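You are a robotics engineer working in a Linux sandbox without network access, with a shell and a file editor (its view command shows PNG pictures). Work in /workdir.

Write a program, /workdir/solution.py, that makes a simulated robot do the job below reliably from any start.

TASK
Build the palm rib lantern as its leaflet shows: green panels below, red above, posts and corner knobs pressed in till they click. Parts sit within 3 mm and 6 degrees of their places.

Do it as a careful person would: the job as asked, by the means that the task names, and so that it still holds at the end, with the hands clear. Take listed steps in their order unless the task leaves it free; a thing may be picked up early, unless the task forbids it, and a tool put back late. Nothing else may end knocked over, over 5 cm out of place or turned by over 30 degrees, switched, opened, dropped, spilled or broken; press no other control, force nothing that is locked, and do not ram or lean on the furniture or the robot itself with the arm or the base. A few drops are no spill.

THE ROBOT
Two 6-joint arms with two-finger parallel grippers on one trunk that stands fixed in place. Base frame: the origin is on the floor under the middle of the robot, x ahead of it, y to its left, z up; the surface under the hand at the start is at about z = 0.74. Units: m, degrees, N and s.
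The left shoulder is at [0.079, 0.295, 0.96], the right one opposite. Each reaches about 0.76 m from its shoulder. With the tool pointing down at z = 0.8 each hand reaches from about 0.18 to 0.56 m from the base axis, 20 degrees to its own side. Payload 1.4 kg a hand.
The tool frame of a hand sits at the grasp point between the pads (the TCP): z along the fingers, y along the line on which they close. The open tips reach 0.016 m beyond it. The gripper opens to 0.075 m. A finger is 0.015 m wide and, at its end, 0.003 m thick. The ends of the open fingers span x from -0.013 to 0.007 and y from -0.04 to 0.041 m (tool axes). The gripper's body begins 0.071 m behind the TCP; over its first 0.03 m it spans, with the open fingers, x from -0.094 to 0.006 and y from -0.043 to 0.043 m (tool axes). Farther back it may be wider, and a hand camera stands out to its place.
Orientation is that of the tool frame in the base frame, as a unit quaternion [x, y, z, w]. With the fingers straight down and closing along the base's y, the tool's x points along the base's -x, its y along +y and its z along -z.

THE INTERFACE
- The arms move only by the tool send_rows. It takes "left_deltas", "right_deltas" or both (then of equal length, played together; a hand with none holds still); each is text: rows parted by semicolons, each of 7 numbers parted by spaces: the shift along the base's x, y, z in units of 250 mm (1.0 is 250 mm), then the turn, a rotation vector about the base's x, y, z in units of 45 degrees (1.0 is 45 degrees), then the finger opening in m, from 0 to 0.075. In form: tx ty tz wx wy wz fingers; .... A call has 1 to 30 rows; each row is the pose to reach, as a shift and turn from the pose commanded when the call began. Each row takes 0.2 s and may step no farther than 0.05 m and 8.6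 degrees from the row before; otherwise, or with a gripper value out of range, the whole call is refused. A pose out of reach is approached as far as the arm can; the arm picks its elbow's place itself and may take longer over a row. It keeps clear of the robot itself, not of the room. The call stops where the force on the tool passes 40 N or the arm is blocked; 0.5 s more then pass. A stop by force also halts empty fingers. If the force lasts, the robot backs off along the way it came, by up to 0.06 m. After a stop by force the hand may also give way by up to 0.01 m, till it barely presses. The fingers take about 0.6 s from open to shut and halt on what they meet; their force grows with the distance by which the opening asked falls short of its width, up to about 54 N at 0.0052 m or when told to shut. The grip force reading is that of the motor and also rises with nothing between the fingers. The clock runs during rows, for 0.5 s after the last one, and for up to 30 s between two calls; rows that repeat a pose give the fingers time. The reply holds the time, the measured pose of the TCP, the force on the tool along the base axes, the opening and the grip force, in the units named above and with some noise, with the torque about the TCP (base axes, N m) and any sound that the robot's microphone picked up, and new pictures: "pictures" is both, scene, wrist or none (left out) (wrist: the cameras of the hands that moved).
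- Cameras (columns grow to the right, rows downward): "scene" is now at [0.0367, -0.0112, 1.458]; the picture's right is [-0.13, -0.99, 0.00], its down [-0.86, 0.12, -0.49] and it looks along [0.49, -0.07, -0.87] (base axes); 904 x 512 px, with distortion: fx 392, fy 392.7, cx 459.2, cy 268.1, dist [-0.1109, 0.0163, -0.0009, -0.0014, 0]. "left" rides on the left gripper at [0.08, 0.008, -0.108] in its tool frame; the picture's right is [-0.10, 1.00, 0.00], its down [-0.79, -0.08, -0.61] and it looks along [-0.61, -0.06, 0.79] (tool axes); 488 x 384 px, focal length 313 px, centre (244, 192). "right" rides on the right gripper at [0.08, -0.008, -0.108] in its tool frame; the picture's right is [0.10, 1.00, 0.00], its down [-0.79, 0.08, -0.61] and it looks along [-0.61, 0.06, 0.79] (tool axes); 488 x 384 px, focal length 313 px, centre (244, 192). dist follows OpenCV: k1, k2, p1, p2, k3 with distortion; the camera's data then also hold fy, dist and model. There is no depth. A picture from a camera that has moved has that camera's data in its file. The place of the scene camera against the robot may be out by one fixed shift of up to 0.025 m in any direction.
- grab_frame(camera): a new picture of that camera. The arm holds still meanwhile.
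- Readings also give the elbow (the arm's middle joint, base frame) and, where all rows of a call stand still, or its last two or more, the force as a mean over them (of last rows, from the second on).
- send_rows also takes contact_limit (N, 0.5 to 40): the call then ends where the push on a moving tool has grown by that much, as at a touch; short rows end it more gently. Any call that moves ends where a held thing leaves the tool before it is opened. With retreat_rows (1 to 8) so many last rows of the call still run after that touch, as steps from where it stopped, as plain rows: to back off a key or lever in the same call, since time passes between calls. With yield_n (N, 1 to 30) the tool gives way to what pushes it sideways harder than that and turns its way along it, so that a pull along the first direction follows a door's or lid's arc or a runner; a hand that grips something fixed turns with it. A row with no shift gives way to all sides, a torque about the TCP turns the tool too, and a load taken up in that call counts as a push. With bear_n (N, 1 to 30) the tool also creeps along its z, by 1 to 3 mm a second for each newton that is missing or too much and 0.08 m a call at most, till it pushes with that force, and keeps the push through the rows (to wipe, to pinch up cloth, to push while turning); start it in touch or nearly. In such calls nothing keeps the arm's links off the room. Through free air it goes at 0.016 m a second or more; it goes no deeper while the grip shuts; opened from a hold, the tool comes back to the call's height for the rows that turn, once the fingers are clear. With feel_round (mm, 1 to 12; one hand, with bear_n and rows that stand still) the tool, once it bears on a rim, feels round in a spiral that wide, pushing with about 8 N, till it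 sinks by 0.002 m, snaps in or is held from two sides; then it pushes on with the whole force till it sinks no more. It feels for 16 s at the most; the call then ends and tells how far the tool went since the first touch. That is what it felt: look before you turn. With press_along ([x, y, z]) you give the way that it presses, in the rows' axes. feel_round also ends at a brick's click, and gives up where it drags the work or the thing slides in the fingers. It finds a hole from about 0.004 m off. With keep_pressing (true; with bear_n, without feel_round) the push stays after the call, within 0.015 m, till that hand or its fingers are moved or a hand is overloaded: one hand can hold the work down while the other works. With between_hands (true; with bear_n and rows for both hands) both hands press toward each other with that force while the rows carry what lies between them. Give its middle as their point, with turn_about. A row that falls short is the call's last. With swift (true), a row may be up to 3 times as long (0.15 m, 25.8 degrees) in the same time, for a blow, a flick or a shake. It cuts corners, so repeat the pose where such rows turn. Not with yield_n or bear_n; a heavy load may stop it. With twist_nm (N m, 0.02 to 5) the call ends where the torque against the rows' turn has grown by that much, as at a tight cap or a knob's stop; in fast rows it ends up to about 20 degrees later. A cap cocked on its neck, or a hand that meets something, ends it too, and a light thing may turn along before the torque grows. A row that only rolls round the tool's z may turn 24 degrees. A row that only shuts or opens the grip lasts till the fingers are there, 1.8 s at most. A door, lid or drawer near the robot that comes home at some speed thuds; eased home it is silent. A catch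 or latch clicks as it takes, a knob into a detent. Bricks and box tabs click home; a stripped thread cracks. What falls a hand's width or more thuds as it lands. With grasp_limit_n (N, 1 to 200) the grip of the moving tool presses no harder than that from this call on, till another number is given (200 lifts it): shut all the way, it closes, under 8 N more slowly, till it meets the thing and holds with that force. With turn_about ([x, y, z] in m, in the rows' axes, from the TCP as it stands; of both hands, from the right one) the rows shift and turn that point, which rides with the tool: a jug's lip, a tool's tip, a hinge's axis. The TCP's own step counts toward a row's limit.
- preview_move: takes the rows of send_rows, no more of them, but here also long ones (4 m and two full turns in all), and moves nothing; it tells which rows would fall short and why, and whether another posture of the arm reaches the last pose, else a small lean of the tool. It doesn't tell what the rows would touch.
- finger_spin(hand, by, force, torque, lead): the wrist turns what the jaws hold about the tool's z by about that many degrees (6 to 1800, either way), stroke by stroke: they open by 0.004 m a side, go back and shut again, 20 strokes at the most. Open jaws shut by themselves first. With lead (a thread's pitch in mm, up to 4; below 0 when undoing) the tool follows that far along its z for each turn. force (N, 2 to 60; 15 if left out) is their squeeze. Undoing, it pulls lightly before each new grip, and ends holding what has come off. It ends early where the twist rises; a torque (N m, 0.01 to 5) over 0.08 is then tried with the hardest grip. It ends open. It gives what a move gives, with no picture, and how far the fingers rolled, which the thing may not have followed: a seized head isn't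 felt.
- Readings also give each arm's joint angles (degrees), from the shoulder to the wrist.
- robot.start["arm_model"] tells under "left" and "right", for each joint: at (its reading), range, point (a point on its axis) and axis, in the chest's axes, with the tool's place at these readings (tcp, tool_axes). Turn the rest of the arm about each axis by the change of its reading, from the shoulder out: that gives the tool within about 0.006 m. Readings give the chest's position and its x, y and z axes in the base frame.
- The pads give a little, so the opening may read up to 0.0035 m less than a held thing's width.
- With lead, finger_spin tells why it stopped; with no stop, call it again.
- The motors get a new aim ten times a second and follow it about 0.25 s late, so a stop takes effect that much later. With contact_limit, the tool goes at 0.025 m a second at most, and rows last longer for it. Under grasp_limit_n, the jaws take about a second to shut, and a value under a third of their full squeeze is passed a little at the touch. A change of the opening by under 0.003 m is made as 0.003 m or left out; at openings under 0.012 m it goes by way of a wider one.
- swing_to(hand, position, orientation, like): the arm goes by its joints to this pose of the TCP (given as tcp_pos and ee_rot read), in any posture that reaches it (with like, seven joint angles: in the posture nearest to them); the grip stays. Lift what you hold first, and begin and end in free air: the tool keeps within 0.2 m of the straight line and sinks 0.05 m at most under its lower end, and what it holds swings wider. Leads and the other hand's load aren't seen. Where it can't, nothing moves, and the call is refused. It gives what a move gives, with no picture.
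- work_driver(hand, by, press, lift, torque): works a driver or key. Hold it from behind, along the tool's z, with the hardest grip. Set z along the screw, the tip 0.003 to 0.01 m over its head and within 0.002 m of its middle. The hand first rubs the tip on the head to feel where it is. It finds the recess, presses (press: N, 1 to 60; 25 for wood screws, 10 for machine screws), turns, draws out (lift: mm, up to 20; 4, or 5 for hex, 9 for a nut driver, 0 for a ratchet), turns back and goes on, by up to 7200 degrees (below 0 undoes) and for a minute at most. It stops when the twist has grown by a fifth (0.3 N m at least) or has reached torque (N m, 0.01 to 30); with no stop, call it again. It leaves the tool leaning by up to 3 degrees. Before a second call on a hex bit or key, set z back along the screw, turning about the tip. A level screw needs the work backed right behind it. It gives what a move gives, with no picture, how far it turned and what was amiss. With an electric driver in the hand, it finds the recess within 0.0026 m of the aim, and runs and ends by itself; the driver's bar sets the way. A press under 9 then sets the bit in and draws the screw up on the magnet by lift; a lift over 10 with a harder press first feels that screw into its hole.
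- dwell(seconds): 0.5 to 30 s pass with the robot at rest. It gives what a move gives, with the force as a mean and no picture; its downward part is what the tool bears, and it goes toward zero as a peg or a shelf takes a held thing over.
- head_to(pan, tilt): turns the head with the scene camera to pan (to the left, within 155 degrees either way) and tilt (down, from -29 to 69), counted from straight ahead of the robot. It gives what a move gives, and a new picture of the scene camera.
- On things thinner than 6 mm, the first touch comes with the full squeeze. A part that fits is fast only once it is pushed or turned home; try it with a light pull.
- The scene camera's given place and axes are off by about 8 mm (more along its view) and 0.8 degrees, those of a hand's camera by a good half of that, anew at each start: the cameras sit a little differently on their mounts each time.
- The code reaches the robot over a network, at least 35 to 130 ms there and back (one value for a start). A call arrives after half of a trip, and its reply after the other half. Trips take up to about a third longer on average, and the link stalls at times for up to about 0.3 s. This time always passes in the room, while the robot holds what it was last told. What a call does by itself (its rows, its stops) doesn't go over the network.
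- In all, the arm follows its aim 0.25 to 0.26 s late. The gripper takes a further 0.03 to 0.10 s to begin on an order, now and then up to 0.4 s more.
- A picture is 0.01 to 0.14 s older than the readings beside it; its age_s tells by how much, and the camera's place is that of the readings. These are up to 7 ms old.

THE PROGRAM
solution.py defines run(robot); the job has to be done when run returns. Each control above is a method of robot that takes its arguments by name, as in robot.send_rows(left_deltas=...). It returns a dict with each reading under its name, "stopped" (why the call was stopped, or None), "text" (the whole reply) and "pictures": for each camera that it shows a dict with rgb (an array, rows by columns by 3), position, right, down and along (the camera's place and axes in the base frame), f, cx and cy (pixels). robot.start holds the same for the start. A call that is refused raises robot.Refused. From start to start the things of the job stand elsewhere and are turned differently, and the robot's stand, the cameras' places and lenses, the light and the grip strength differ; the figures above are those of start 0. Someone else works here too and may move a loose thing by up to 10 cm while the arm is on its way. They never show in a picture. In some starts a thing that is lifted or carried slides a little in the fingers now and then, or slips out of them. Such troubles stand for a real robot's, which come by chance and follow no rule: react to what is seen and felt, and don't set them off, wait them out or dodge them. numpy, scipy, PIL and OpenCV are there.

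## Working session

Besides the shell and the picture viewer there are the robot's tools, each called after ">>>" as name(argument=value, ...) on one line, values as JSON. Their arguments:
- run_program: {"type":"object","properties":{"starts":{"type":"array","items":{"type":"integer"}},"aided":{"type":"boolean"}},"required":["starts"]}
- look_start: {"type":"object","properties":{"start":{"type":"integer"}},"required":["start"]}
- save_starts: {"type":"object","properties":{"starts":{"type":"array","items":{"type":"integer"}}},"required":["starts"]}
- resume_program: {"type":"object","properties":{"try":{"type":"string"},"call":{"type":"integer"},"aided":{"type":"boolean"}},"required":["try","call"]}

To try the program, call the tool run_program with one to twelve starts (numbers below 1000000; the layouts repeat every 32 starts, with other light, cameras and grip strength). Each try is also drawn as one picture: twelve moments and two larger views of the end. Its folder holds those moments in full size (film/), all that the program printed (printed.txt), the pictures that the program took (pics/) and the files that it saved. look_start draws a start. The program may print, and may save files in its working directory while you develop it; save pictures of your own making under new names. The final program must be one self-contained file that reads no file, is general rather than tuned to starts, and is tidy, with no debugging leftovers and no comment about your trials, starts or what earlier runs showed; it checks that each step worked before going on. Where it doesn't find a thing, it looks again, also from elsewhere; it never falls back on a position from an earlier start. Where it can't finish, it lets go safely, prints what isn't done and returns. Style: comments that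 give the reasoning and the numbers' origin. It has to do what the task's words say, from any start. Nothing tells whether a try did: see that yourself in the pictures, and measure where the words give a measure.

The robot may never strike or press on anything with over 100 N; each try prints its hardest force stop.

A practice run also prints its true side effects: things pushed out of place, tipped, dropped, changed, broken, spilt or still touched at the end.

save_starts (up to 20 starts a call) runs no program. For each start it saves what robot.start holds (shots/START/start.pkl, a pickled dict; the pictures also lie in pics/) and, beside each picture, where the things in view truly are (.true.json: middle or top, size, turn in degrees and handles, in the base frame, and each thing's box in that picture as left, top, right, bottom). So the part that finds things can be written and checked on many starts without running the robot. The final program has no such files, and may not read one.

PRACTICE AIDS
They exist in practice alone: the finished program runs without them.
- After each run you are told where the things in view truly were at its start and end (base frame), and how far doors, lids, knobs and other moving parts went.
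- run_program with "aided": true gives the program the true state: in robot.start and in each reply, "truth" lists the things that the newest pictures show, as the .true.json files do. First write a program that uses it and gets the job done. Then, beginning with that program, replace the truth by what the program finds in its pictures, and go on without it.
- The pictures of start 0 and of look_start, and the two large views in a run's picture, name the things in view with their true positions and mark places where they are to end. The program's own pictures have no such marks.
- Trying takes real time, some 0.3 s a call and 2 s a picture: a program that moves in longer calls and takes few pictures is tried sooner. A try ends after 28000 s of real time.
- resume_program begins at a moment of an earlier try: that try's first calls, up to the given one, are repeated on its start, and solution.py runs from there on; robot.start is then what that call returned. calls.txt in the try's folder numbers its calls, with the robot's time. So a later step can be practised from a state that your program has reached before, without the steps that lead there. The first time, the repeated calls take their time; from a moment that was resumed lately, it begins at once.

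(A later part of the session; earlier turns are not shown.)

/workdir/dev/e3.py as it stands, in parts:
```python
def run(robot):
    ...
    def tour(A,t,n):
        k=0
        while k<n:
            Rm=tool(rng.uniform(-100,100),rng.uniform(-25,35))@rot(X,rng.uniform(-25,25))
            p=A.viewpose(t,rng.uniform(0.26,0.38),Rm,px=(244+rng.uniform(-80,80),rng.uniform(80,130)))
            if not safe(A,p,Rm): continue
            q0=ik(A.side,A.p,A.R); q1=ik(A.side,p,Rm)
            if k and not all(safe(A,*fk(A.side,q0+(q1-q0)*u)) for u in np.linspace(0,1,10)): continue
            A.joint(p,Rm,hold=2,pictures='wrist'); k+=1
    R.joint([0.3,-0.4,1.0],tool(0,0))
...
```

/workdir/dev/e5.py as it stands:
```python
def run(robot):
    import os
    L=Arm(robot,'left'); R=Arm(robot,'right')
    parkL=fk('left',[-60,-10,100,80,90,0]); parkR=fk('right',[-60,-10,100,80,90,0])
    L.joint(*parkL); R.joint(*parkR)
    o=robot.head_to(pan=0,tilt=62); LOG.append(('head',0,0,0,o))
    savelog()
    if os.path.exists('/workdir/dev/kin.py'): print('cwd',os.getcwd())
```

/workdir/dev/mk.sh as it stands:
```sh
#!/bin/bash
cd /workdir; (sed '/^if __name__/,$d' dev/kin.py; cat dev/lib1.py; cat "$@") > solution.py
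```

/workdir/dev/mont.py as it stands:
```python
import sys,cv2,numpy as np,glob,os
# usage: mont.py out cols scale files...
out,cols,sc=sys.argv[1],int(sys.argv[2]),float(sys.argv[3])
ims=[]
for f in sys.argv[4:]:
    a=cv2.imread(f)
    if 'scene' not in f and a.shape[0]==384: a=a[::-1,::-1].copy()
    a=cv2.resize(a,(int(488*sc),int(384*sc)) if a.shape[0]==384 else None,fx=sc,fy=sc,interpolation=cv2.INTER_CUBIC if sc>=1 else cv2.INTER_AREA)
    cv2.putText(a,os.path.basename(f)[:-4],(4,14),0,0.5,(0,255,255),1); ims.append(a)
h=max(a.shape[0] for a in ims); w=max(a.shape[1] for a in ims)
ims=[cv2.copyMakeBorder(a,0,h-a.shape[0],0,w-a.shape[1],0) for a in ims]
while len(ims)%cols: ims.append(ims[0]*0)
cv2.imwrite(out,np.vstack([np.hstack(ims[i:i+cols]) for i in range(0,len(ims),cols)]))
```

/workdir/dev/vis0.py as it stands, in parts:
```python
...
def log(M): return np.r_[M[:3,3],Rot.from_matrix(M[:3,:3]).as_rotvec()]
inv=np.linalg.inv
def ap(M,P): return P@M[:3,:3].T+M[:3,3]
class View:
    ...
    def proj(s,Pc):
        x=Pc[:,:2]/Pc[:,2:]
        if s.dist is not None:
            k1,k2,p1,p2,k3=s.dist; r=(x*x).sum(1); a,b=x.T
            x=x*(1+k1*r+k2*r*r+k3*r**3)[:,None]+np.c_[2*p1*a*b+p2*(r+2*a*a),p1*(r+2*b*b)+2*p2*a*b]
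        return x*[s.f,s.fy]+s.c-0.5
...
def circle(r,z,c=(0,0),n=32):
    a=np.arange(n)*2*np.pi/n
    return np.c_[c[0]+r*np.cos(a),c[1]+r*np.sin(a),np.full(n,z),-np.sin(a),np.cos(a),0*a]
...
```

>>> run_program(starts=[14,16,28,29], aided=true)

```text
start 14: the program ran to its end; ended at 7 s after 3 calls; force stops 0; side effects: none; picture: runs/009_start14/film.png
truly, at the start (base frame, m): lantern base middle [0.406, 0.066, 0.752], turned -177.0 degrees; candle cup middle [0.192, 0.076, 0.751], turned 100.0 degrees; battery candle middle [0.206, 0.368, 0.771], turned -179.0 degrees; green woven panel middle [0.285, 0.369, 0.776], turned -90.0 degrees; green woven panel middle [0.335, 0.241, 0.776], turned -90.0 degrees; green woven panel middle [0.435, 0.369, 0.776], turned -90.0 degrees; green woven panel middle [0.385, 0.241, 0.776], turned -90.0 degrees; red woven panel middle [0.335, 0.369, 0.776], turned -90.0 degrees; red woven panel middle [0.285, 0.241, 0.776], turned -90.0 degrees; red woven panel middle [0.385, 0.369, 0.776], turned -90.0 degrees; red woven panel middle [0.435, 0.241, 0.776], turned -90.0 degrees; top frame middle [0.315, -0.411, 0.745], turned 156.0 degrees; lantern roof middle [0.243, -0.106, 0.765], turned -165.0 degrees; grooved post middle [0.45, -0.135, 0.829], turned -90.0 degrees; corner knob middle [0.587, -0.362, 0.752], turned -56.0 degrees; grooved post middle [0.45, -0.185, 0.829], turned -90.0 degrees
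truly, at the end (base frame, m): lantern base middle [0.406, 0.066, 0.752], turned -177.0 degrees; candle cup middle [0.192, 0.076, 0.751], turned 100.0 degrees; battery candle middle [0.206, 0.368, 0.771], turned -179.0 degrees; green woven panel middle [0.285, 0.369, 0.776], turned -90.0 degrees; green woven panel middle [0.335, 0.241, 0.776], turned -90.0 degrees; green woven panel middle [0.435, 0.369, 0.776], turned -90.0 degrees; green woven panel middle [0.385, 0.241, 0.776], turned -90.0 degrees; red woven panel middle [0.335, 0.369, 0.776], turned -90.0 degrees; red woven panel middle [0.285, 0.241, 0.776], turned -90.0 degrees; red woven panel middle [0.385, 0.369, 0.776], turned -90.0 degrees; red woven panel middle [0.435, 0.241, 0.776], turned -90.0 degrees; top frame middle [0.315, -0.411, 0.745], turned 156.0 degrees; lantern roof middle [0.243, -0.106, 0.765], turned -165.0 degrees; grooved post middle [0.45, -0.135, 0.829], turned -90.0 degrees; corner knob middle [0.587, -0.362, 0.752], turned -56.0 degrees; grooved post middle [0.45, -0.185, 0.829], turned -90.0 degrees
cwd /workdir/runs/009_start14

start 16: the program ran to its end; ended at 7 s after 3 calls; force stops 0; side effects: none; picture: runs/009_start16/film.png
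truly, at the start (base frame, m): lantern base middle [0.517, 0.083, 0.752], turned -94.0 degrees; candle cup middle [0.701, 0.265, 0.751], turned 138.0 degrees; battery candle middle [0.318, -0.004, 0.771], turned -86.0 degrees; green woven panel middle [0.435, 0.419, 0.776], turned -90.0 degrees; green woven panel middle [0.485, 0.291, 0.776], turned -90.0 degrees; green woven panel middle [0.585, 0.419, 0.776], turned -90.0 degrees; green woven panel middle [0.535, 0.291, 0.776], turned -90.0 degrees; red woven panel middle [0.485, 0.419, 0.776], turned -90.0 degrees; red woven panel middle [0.435, 0.291, 0.776], turned -90.0 degrees; red woven panel middle [0.535, 0.419, 0.776], turned -90.0 degrees; red woven panel middle [0.585, 0.291, 0.776], turned -90.0 degrees; top frame middle [0.466, -0.244, 0.745], turned -149.0 degrees; lantern roof middle [0.348, 0.205, 0.765], turned -14.0 degrees; grooved post middle [0.6, -0.085, 0.829], turned -90.0 degrees; corner knob middle [0.382, 0.091, 0.752], turned -101.0 degrees; grooved post middle [0.6, -0.135, 0.829], turned -90.0 degrees
truly, at the end (base frame, m): lantern base middle [0.517, 0.083, 0.752], turned -94.0 degrees; candle cup middle [0.701, 0.265, 0.751], turned 138.0 degrees; battery candle middle [0.318, -0.004, 0.771], turned -86.0 degrees; green woven panel middle [0.435, 0.419, 0.776], turned -90.0 degrees; green woven panel middle [0.485, 0.291, 0.776], turned -90.0 degrees; green woven panel middle [0.585, 0.419, 0.776], turned -90.0 degrees; green woven panel middle [0.535, 0.291, 0.776], turned -90.0 degrees; red woven panel middle [0.485, 0.419, 0.776], turned -90.0 degrees; red woven panel middle [0.435, 0.291, 0.776], turned -90.0 degrees; red woven panel middle [0.535, 0.419, 0.776], turned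 -90.0 degrees; red woven panel middle [0.585, 0.291, 0.776], turned -90.0 degrees; top frame middle [0.466, -0.244, 0.745], turned -149.0 degrees; lantern roof middle [0.348, 0.205, 0.765], turned -14.0 degrees; grooved post middle [0.6, -0.085, 0.829], turned -90.0 degrees; corner knob middle [0.382, 0.091, 0.752], turned -101.0 degrees; grooved post middle [0.6, -0.135, 0.829], turned -90.0 degrees
cwd /workdir/runs/009_start16

start 28: the program ran to its end; ended at 7 s after 3 calls; force stops 0; side effects: none; picture: runs/009_start28/film.png
truly, at the start (base frame, m): lantern base middle [0.563, 0.157, 0.752], turned -91.0 degrees; candle cup middle [0.438, 0.2, 0.751], turned -23.0 degrees; battery candle middle [0.372, 0.414, 0.771], turned -118.0 degrees; green woven panel middle [0.435, 0.469, 0.776], turned -90.0 degrees; green woven panel middle [0.485, 0.341, 0.776], turned -90.0 degrees; green woven panel middle [0.585, 0.469, 0.776], turned -90.0 degrees; green woven panel middle [0.535, 0.341, 0.776], turned -90.0 degrees; red woven panel middle [0.485, 0.469, 0.776], turned -90.0 degrees; red woven panel middle [0.435, 0.341, 0.776], turned -90.0 degrees; red woven panel middle [0.535, 0.469, 0.776], turned -90.0 degrees; red woven panel middle [0.585, 0.341, 0.776], turned -90.0 degrees; top frame middle [0.472, -0.244, 0.745], turned -109.0 degrees; lantern roof middle [0.376, 0.049, 0.765], turned 35.0 degrees; grooved post middle [0.6, -0.035, 0.829], turned -90.0 degrees; corner knob middle [0.524, -0.017, 0.752], turned 0.0 degrees; grooved post middle [0.6, -0.085, 0.829], turned -90.0 degrees
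truly, at the end (base frame, m): lantern base middle [0.563, 0.157, 0.752], turned -91.0 degrees; candle cup middle [0.438, 0.2, 0.751], turned -23.0 degrees; battery candle middle [0.372, 0.414, 0.771], turned -118.0 degrees; green woven panel middle [0.435, 0.469, 0.776], turned -90.0 degrees; green woven panel middle [0.485, 0.341, 0.776], turned -90.0 degrees; green woven panel middle [0.585, 0.469, 0.776], turned -90.0 degrees; green woven panel middle [0.535, 0.341, 0.776], turned -90.0 degrees; red woven panel middle [0.485, 0.469, 0.776], turned -90.0 degrees; red woven panel middle [0.435, 0.341, 0.776], turned -90.0 degrees; red woven panel middle [0.535, 0.469, 0.776], turned -90.0 degrees; red woven panel middle [0.585, 0.341, 0.776], turned -90.0 degrees; top frame middle [0.472, -0.244, 0.745], turned -109.0 degrees; lantern roof middle [0.376, 0.049, 0.765], turned 35.0 degrees; grooved post middle [0.6, -0.035, 0.829], turned -90.0 degrees; corner knob middle [0.524, -0.017, 0.752], turned 0.0 degrees; grooved post middle [0.6, -0.085, 0.829], turned -90.0 degrees
cwd /workdir/runs/009_start28

start 29: the program ran to its end; ended at 6 s after 3 calls; force stops 0; side effects: none; picture: runs/009_start29/film.png
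truly, at the start (base frame, m): lantern base middle [0.365, 0.039, 0.752], turned 99.0 degrees; candle cup middle [0.501, 0.061, 0.751], turned 45.0 degrees; battery candle middle [0.235, 0.262, 0.771], turned -35.0 degrees; green woven panel middle [0.285, 0.419, 0.776], turned -90.0 degrees; green woven panel middle [0.335, 0.291, 0.776], turned -90.0 degrees; green woven panel middle [0.435, 0.419, 0.776], turned -90.0 degrees; green woven panel middle [0.385, 0.291, 0.776], turned -90.0 degrees; red woven panel middle [0.335, 0.419, 0.776], turned -90.0 degrees; red woven panel middle [0.285, 0.291, 0.776], turned -90.0 degrees; red woven panel middle [0.385, 0.419, 0.776], turned -90.0 degrees; red woven panel middle [0.435, 0.291, 0.776], turned -90.0 degrees; top frame middle [0.303, -0.333, 0.745], turned -115.0 degrees; lantern roof middle [0.204, -0.089, 0.765], turned 172.0 degrees; grooved post middle [0.45, -0.085, 0.829], turned -90.0 degrees; corner knob middle [0.273, -0.176, 0.752], turned -163.0 degrees; grooved post middle [0.45, -0.135, 0.829], turned -90.0 degrees
truly, at the end (base frame, m): lantern base middle [0.365, 0.039, 0.752], turned 99.0 degrees; candle cup middle [0.501, 0.061, 0.751], turned 45.0 degrees; battery candle middle [0.235, 0.262, 0.771], turned -35.0 degrees; green woven panel middle [0.285, 0.419, 0.776], turned -90.0 degrees; green woven panel middle [0.335, 0.291, 0.776], turned -90.0 degrees; green woven panel middle [0.435, 0.419, 0.776], turned -90.0 degrees; green woven panel middle [0.385, 0.291, 0.776], turned -90.0 degrees; red woven panel middle [0.335, 0.419, 0.776], turned -90.0 degrees; red woven panel middle [0.285, 0.291, 0.776], turned -90.0 degrees; red woven panel middle [0.385, 0.419, 0.776], turned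 -90.0 degrees; red woven panel middle [0.435, 0.291, 0.776], turned -90.0 degrees; top frame middle [0.303, -0.333, 0.745], turned -115.0 degrees; lantern roof middle [0.204, -0.089, 0.765], turned 172.0 degrees; grooved post middle [0.45, -0.085, 0.829], turned -90.0 degrees; corner knob middle [0.273, -0.176, 0.752], turned -163.0 degrees; grooved post middle [0.45, -0.135, 0.829], turned -90.0 degrees
cwd /workdir/runs/009_start29
```

```bash
cd /workdir; cat > /tmp/m1.py <<'E'
import sys,glob; sys.path.insert(0,'/workdir/dev')
from vis0 import *
ims=[]
for d in sorted(glob.glob('/workdir/runs/00[89]_start*'),key=lambda s:int(s.split('start')[1])):
    o=pickle.load(open(d+'/log.pkl','rb'))[-1][4]; v=View(o['pictures']['scene'])
    xs=np.arange(0.85,0.1,-0.0025); ys=np.arange(0.6,-0.62,-0.0025)
    P=np.stack([*np.meshgrid(xs,ys,indexing='ij'),np.full((len(xs),len(ys)),0.752)],-1)
    uv=v.proj(ap(inv(v.T),P.reshape(-1,3))).reshape(len(xs),len(ys),2).astype(np.float32)
    im=cv2.remap(v.rgb[...,::-1].copy(),uv[...,0],uv[...,1],cv2.INTER_LINEAR)
    px=lambda x,y:(int((0.6-y)/0.0025),int((0.85-x)/0.0025))
    for s in (1,-1):
        for r in (0.5,0.65): cv2.circle(im,px(0.06,0.3*s),int(r/0.0025),(0,255,255) if r<0.6 else (0,0,255),1)
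    for t in o['truth']: cv2.circle(im,px(*t['centre'][:2]),1,(0,255,0),-1)
    cv2.putText(im,d.split('_')[1],(4,14),0,0.5,(0,0,0),2); ims.append(im)
cv2.imwrite('/tmp/a.png',np.vstack([np.hstack(ims[i:i+4]) for i in range(0,16,4)]))
E
python3 /tmp/m1.py
```

```text
(no output)
```

View /tmp/a.png

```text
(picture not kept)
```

```bash
cd /workdir
cd runs/006_start18; python3 -c "
import cv2,numpy as np
def c(f,x,y,w,h,s):
    a=cv2.imread(f); a=(255*(a/255.)**0.55).astype(np.uint8); return cv2.resize(a[y:y+h,x:x+w],None,fx=s,fy=s,interpolation=cv2.INTER_CUBIC)
cv2.imwrite('/tmp/a.png',np.vstack([np.hstack([c('pics/082_left.png',110,150,100,120,6),c('pics/082_left.png',290,150,100,120,6),c('pics/087_left.png',195,150,100,120,6)]),np.hstack([c('pics/091_right.png',110,130,100,120,6),c('pics/091_right.png',305,130,100,120,6),c('pics/091_right.png',120,0,150,180,4)])]))
"
```

```text
(no output)
```

View /tmp/a.png

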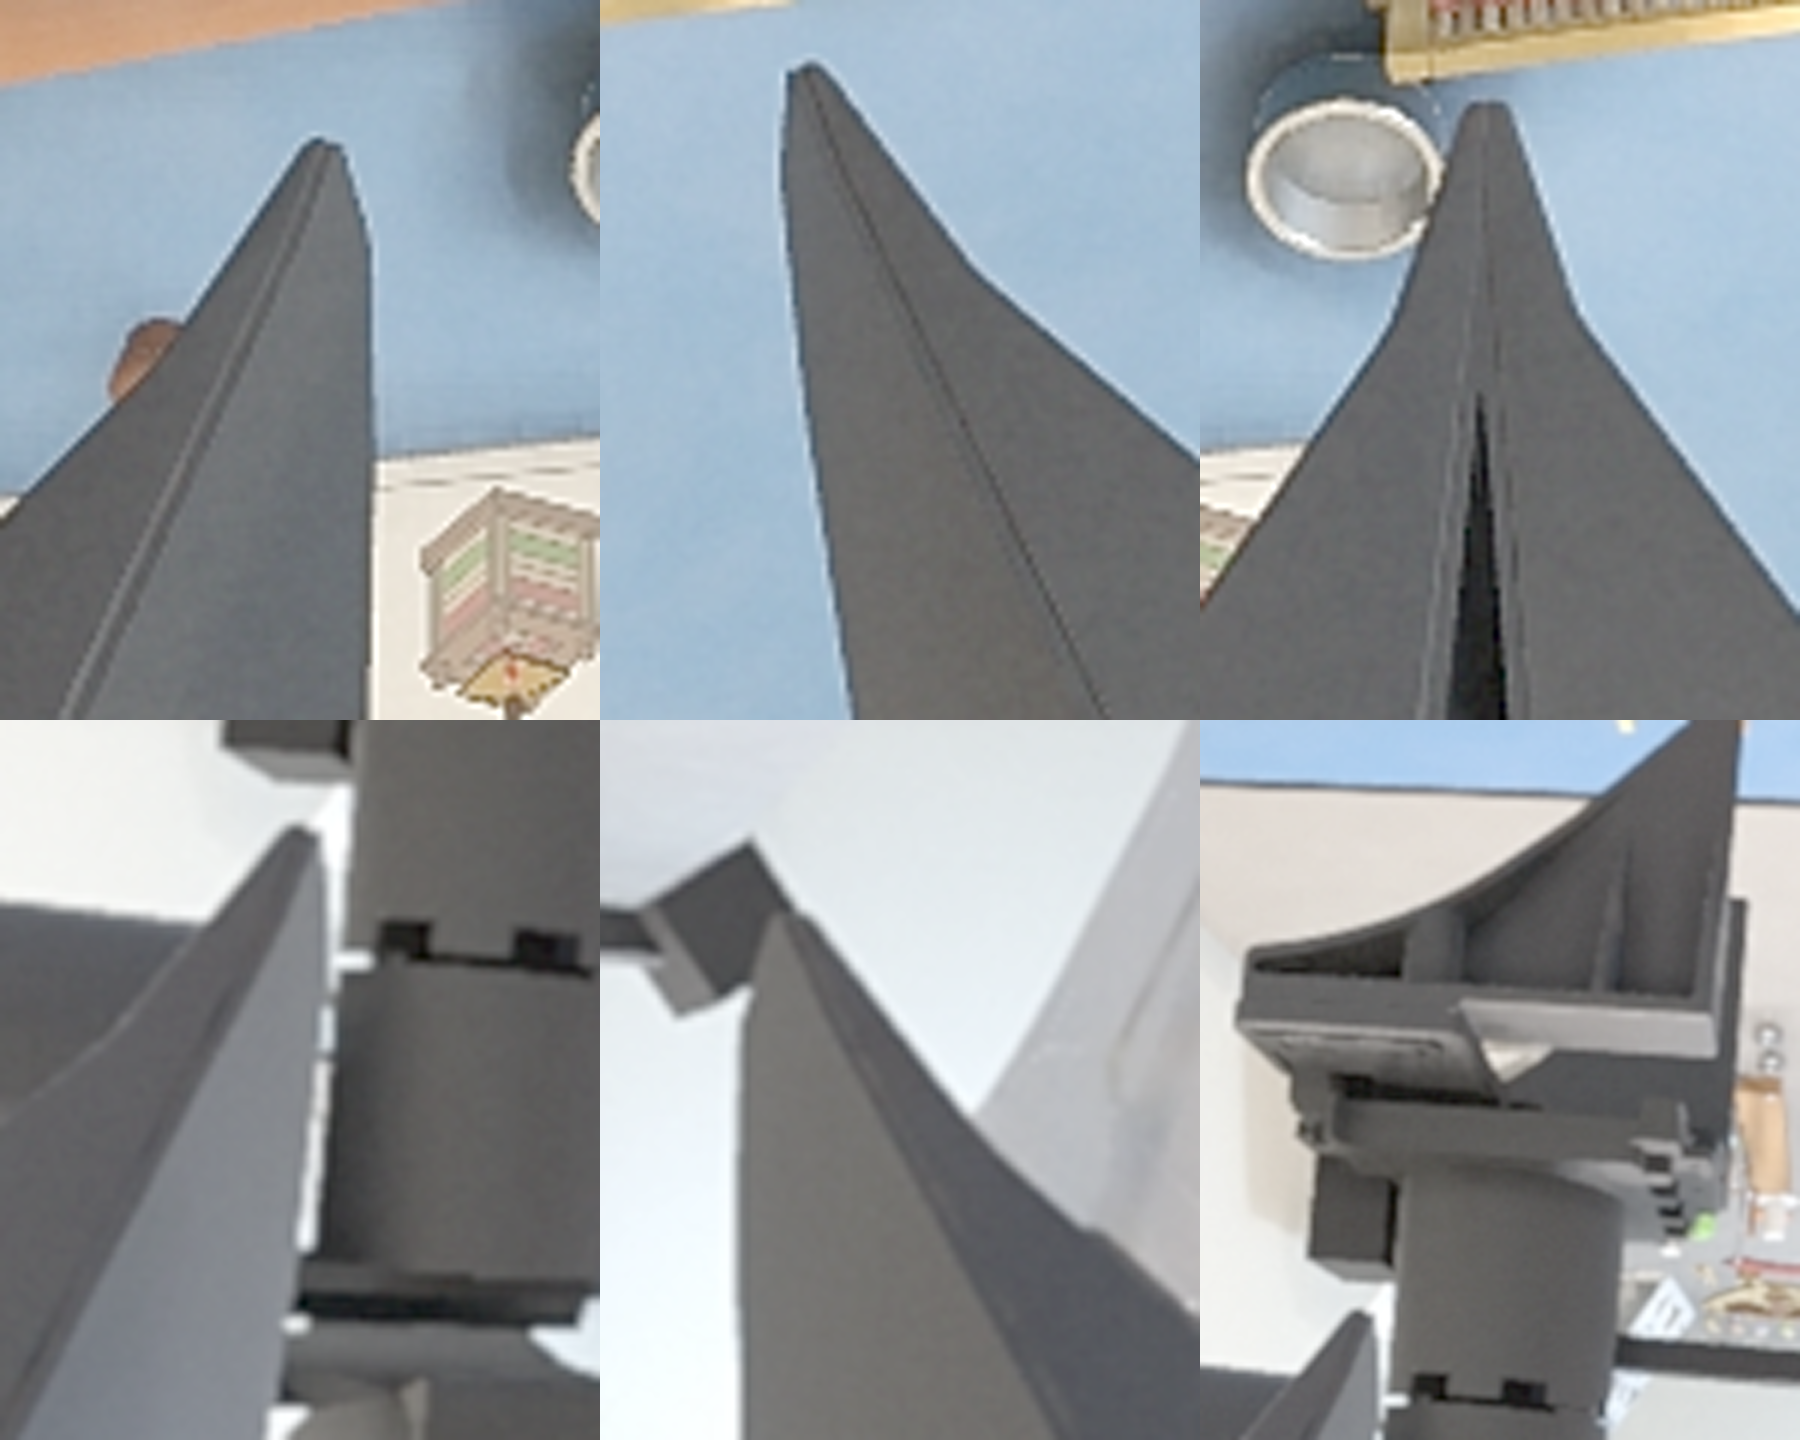

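```bash
cd /workdir; ls; ls dev runs; cat dev/kin.py; cat dev/lib1.py; cat dev/mk.sh
```

```text
dev
pics
runs
shots
solution.py
start0
dev:
e2.py
e3.py
e4.py
e5.py
kin.py
lib0.py
lib1.py
mk.sh
mont.py
vis0.py

runs:
002_start1
004_start0
005_start18
006_start14
006_start18
007_start18
008_start0
008_start1
008_start10
008_start11
008_start2
008_start3
008_start4
008_start5
008_start6
008_start7
008_start8
008_start9
009_start14
009_start16
009_start28
009_start29
import numpy as np
from scipy.spatial.transform import Rotation as Rot
def rot(axis, deg):
    a=np.asarray(axis,float); return Rot.from_rotvec(a/np.linalg.norm(a)*np.radians(deg)).as_matrix()
X,Y,Z=np.eye(3)
DOWN=np.diag([-1.,1,-1])
SG={'left':1,'right':-1}
L1,L2,A2,L3,L4,OFF=0.264,0.25224,13.76,0.074,0.1662,0.044
LIM=np.array([[-148,173],[-88,118],[2,175],[-88,88],[2,178],[-118,118]],float)
def fk(side,q):
    s=SG[side]; q=list(q)
    if len(q)==7: q.pop(2)
    R=rot(Z,-s*q[0]); p=np.array([0.06,0.3*s,0.96])+R@[0.02,0,0]
    R=R@rot(Y,q[1]); p=p+R@[0,0,L1]
    R=R@rot(Y,q[2]); p=p+R@[-0.06,0,0.245]
    R=R@rot(Y,q[3]); p=p+R@[0,0,L3]
    R=R@rot(X,-s*(q[4]-90))@rot(Z,-s*q[5])
    return p+R@[OFF,0,L4],R
def ik(side,p,R):
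    s=SG[side]
    w=np.asarray(p)-R@[OFF,0,L4]-[0.06,0.3*s,0.96]
    psi=np.arctan2(w[1],w[0]); A=rot(Z,np.degrees(psi)).T@R; d=A[:,2]
    phi=np.arctan2(d[0],d[2])%(2*np.pi)
    q5=90+s*np.degrees(np.arcsin(np.clip(d[1],-1,1)))
    B=(rot(Y,np.degrees(phi))@rot(X,-s*(q5-90))).T@A
    q6=-s*np.degrees(np.arctan2(B[1,0],B[0,0]))
    r=np.hypot(w[0],w[1])-0.02-L3*np.sin(phi); h=w[2]-L3*np.cos(phi)
    D=np.hypot(r,h); c=(D*D-L1*L1-L2*L2)/(2*L1*L2)
    if abs(c)>1: return None
    e=np.arccos(c); q2=np.degrees(np.arctan2(r,h)-np.arctan2(L2*np.sin(e),L1+L2*np.cos(e)))
    q3=np.degrees(e)+A2
    return np.array([-s*np.degrees(psi),q2,q3,np.degrees(phi)-q2-q3,q5,q6])
def margin(side,p,R):
    q=ik(side,p,R)
    if q is None: return -99
    return min((q-LIM[:,0]).min(),(LIM[:,1]-q).min(),(q[2]-A2-15))
if __name__=='__main__':
    import pickle
    np.set_printoptions(precision=3,suppress=True)
    for n in range(8):
        st=pickle.load(open(f'/workdir/shots/{n}/start.pkl','rb'))
        for side in SG:
            m=st['arm_model'][side]; p,R=fk(side,m['at'])
            print(side,(p-st[side+'_tcp_pos'])*1e3,(Rot.from_matrix(R)*Rot.from_quat(st[side+'_ee_rot']).inv()).as_rotvec(degrees=True), ik(side,p,R)-np.delete(m['at'],2), end=' ')
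            c=st['pictures'][side]; Rc=np.array([c['right'],c['down'],c['along']]).T; Rt=Rot.from_quat(st[side+'_ee_rot']).as_matrix()
            print(Rt.T@(c['position']-st[side+'_tcp_pos'])*1e3, Rot.from_matrix(Rt.T@Rc).as_rotvec(degrees=True),c['f'],c['cx'],c['cy'],c.get('dist'))
import cv2, time, pickle
np.set_printoptions(precision=4, suppress=True, linewidth=200)
def rv(R): return Rot.from_matrix(R).as_rotvec(degrees=True)
def tool(yaw=0,pitch=0,roll=0): return rot(Z,yaw)@rot(Y,-pitch)@DOWN@rot(Z,roll)
LOG=[]
class Arm:
    def __init__(s, robot, side):
        s.r=robot; s.side=side; s.last=robot.start
        s.p=s.pos(); s.R=s.rot(); s.g=0.075
        c=robot.start['pictures'].get(side)
        if c:
            s.cR=s.R.T@np.array([c['right'],c['down'],c['along']]).T; s.cp=s.R.T@(c['position']-s.p)
    def send(s,poses,g=None,hold=0,**kw):
        g=s.g if g is None else g
        poses=poses+[poses[-1]]*hold
        while poses:
            part,poses=poses[:30],poses[30:]
            txt='; '.join(' '.join('%.6f'%v for v in [*((p-s.p)/0.25),*(rv(R@s.R.T)/45),g]) for p,R in part)
            o=s.r.send_rows(**{s.side+'_deltas':txt},**({} if poses else kw))
            s.p,s.R=part[-1]; s.g=g; s.last=o
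            LOG.append((s.side,s.p,s.R,g,o))
            for k in o:
                if 'reach' in k: print('!!',k,o[k])
            if o['stopped']: print('!! stopped',o['stopped']); break
        return o
    def line(s,p=None,R=None,step=0.04,astep=8,**kw):
        p=s.p if p is None else np.array(p,float); R=s.R if R is None else R
        dr=rv(R@s.R.T); n=int(max(1,np.ceil(np.linalg.norm(p-s.p)/step),np.ceil(np.linalg.norm(dr)/astep)))
        poses=[(s.p+(p-s.p)*t,Rot.from_rotvec(dr*t,degrees=True).as_matrix()@s.R) for t in np.arange(1,n+1)/n]
        assert min(margin(s.side,*a) for a in poses)>0,('unreachable',p,ik(s.side,p,R))
        return s.send(poses,**kw)
    def joint(s,p,R,**kw):
        q0=ik(s.side,s.p,s.R); q1=ik(s.side,p,R)
        assert margin(s.side,p,R)>0,('unreachable',p,q1)
        n=1
        while True:
            poses=[fk(s.side,q0+(q1-q0)*t) for t in np.arange(n+1)/n]
            if all(np.linalg.norm(a[0]-b[0])<0.045 and np.linalg.norm(rv(a[1]@b[1].T))<8.2 for a,b in zip(poses,poses[1:])): break
            n+=1
        return s.send(poses[1:],**kw)
    def viewpose(s,target,dist,R,px=(244,120)):
        d=np.array([(px[0]-244)/313.2,(px[1]-192)/313.2,1]); d/=np.linalg.norm(d)
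        return np.array(target)-R@(s.cp+s.cR@d*dist)
    def pos(s): return np.array(s.last[s.side+'_tcp_pos'])
    def rot(s): return Rot.from_quat(s.last[s.side+'_ee_rot']).as_matrix()
    def show(s,tag=''):
        o=s.last
        print(tag,s.side,'t',o['t'],'cmd',s.p,'err',((s.pos()-s.p)*1000).round(1),'rerr',rv(s.rot()@s.R.T).round(2),'F',o[s.side+'_wrist_force'],'op',o[s.side+'_opening'],o[s.side+'_finger_force'],'J',o[s.side+'_joint angles'],o['stopped'])
def savelog():
    pickle.dump(LOG,open('log.pkl','wb'))
#!/bin/bash
cd /workdir; (sed '/^if __name__/,$d' dev/kin.py; cat dev/lib1.py; cat "$@") > solution.py
```

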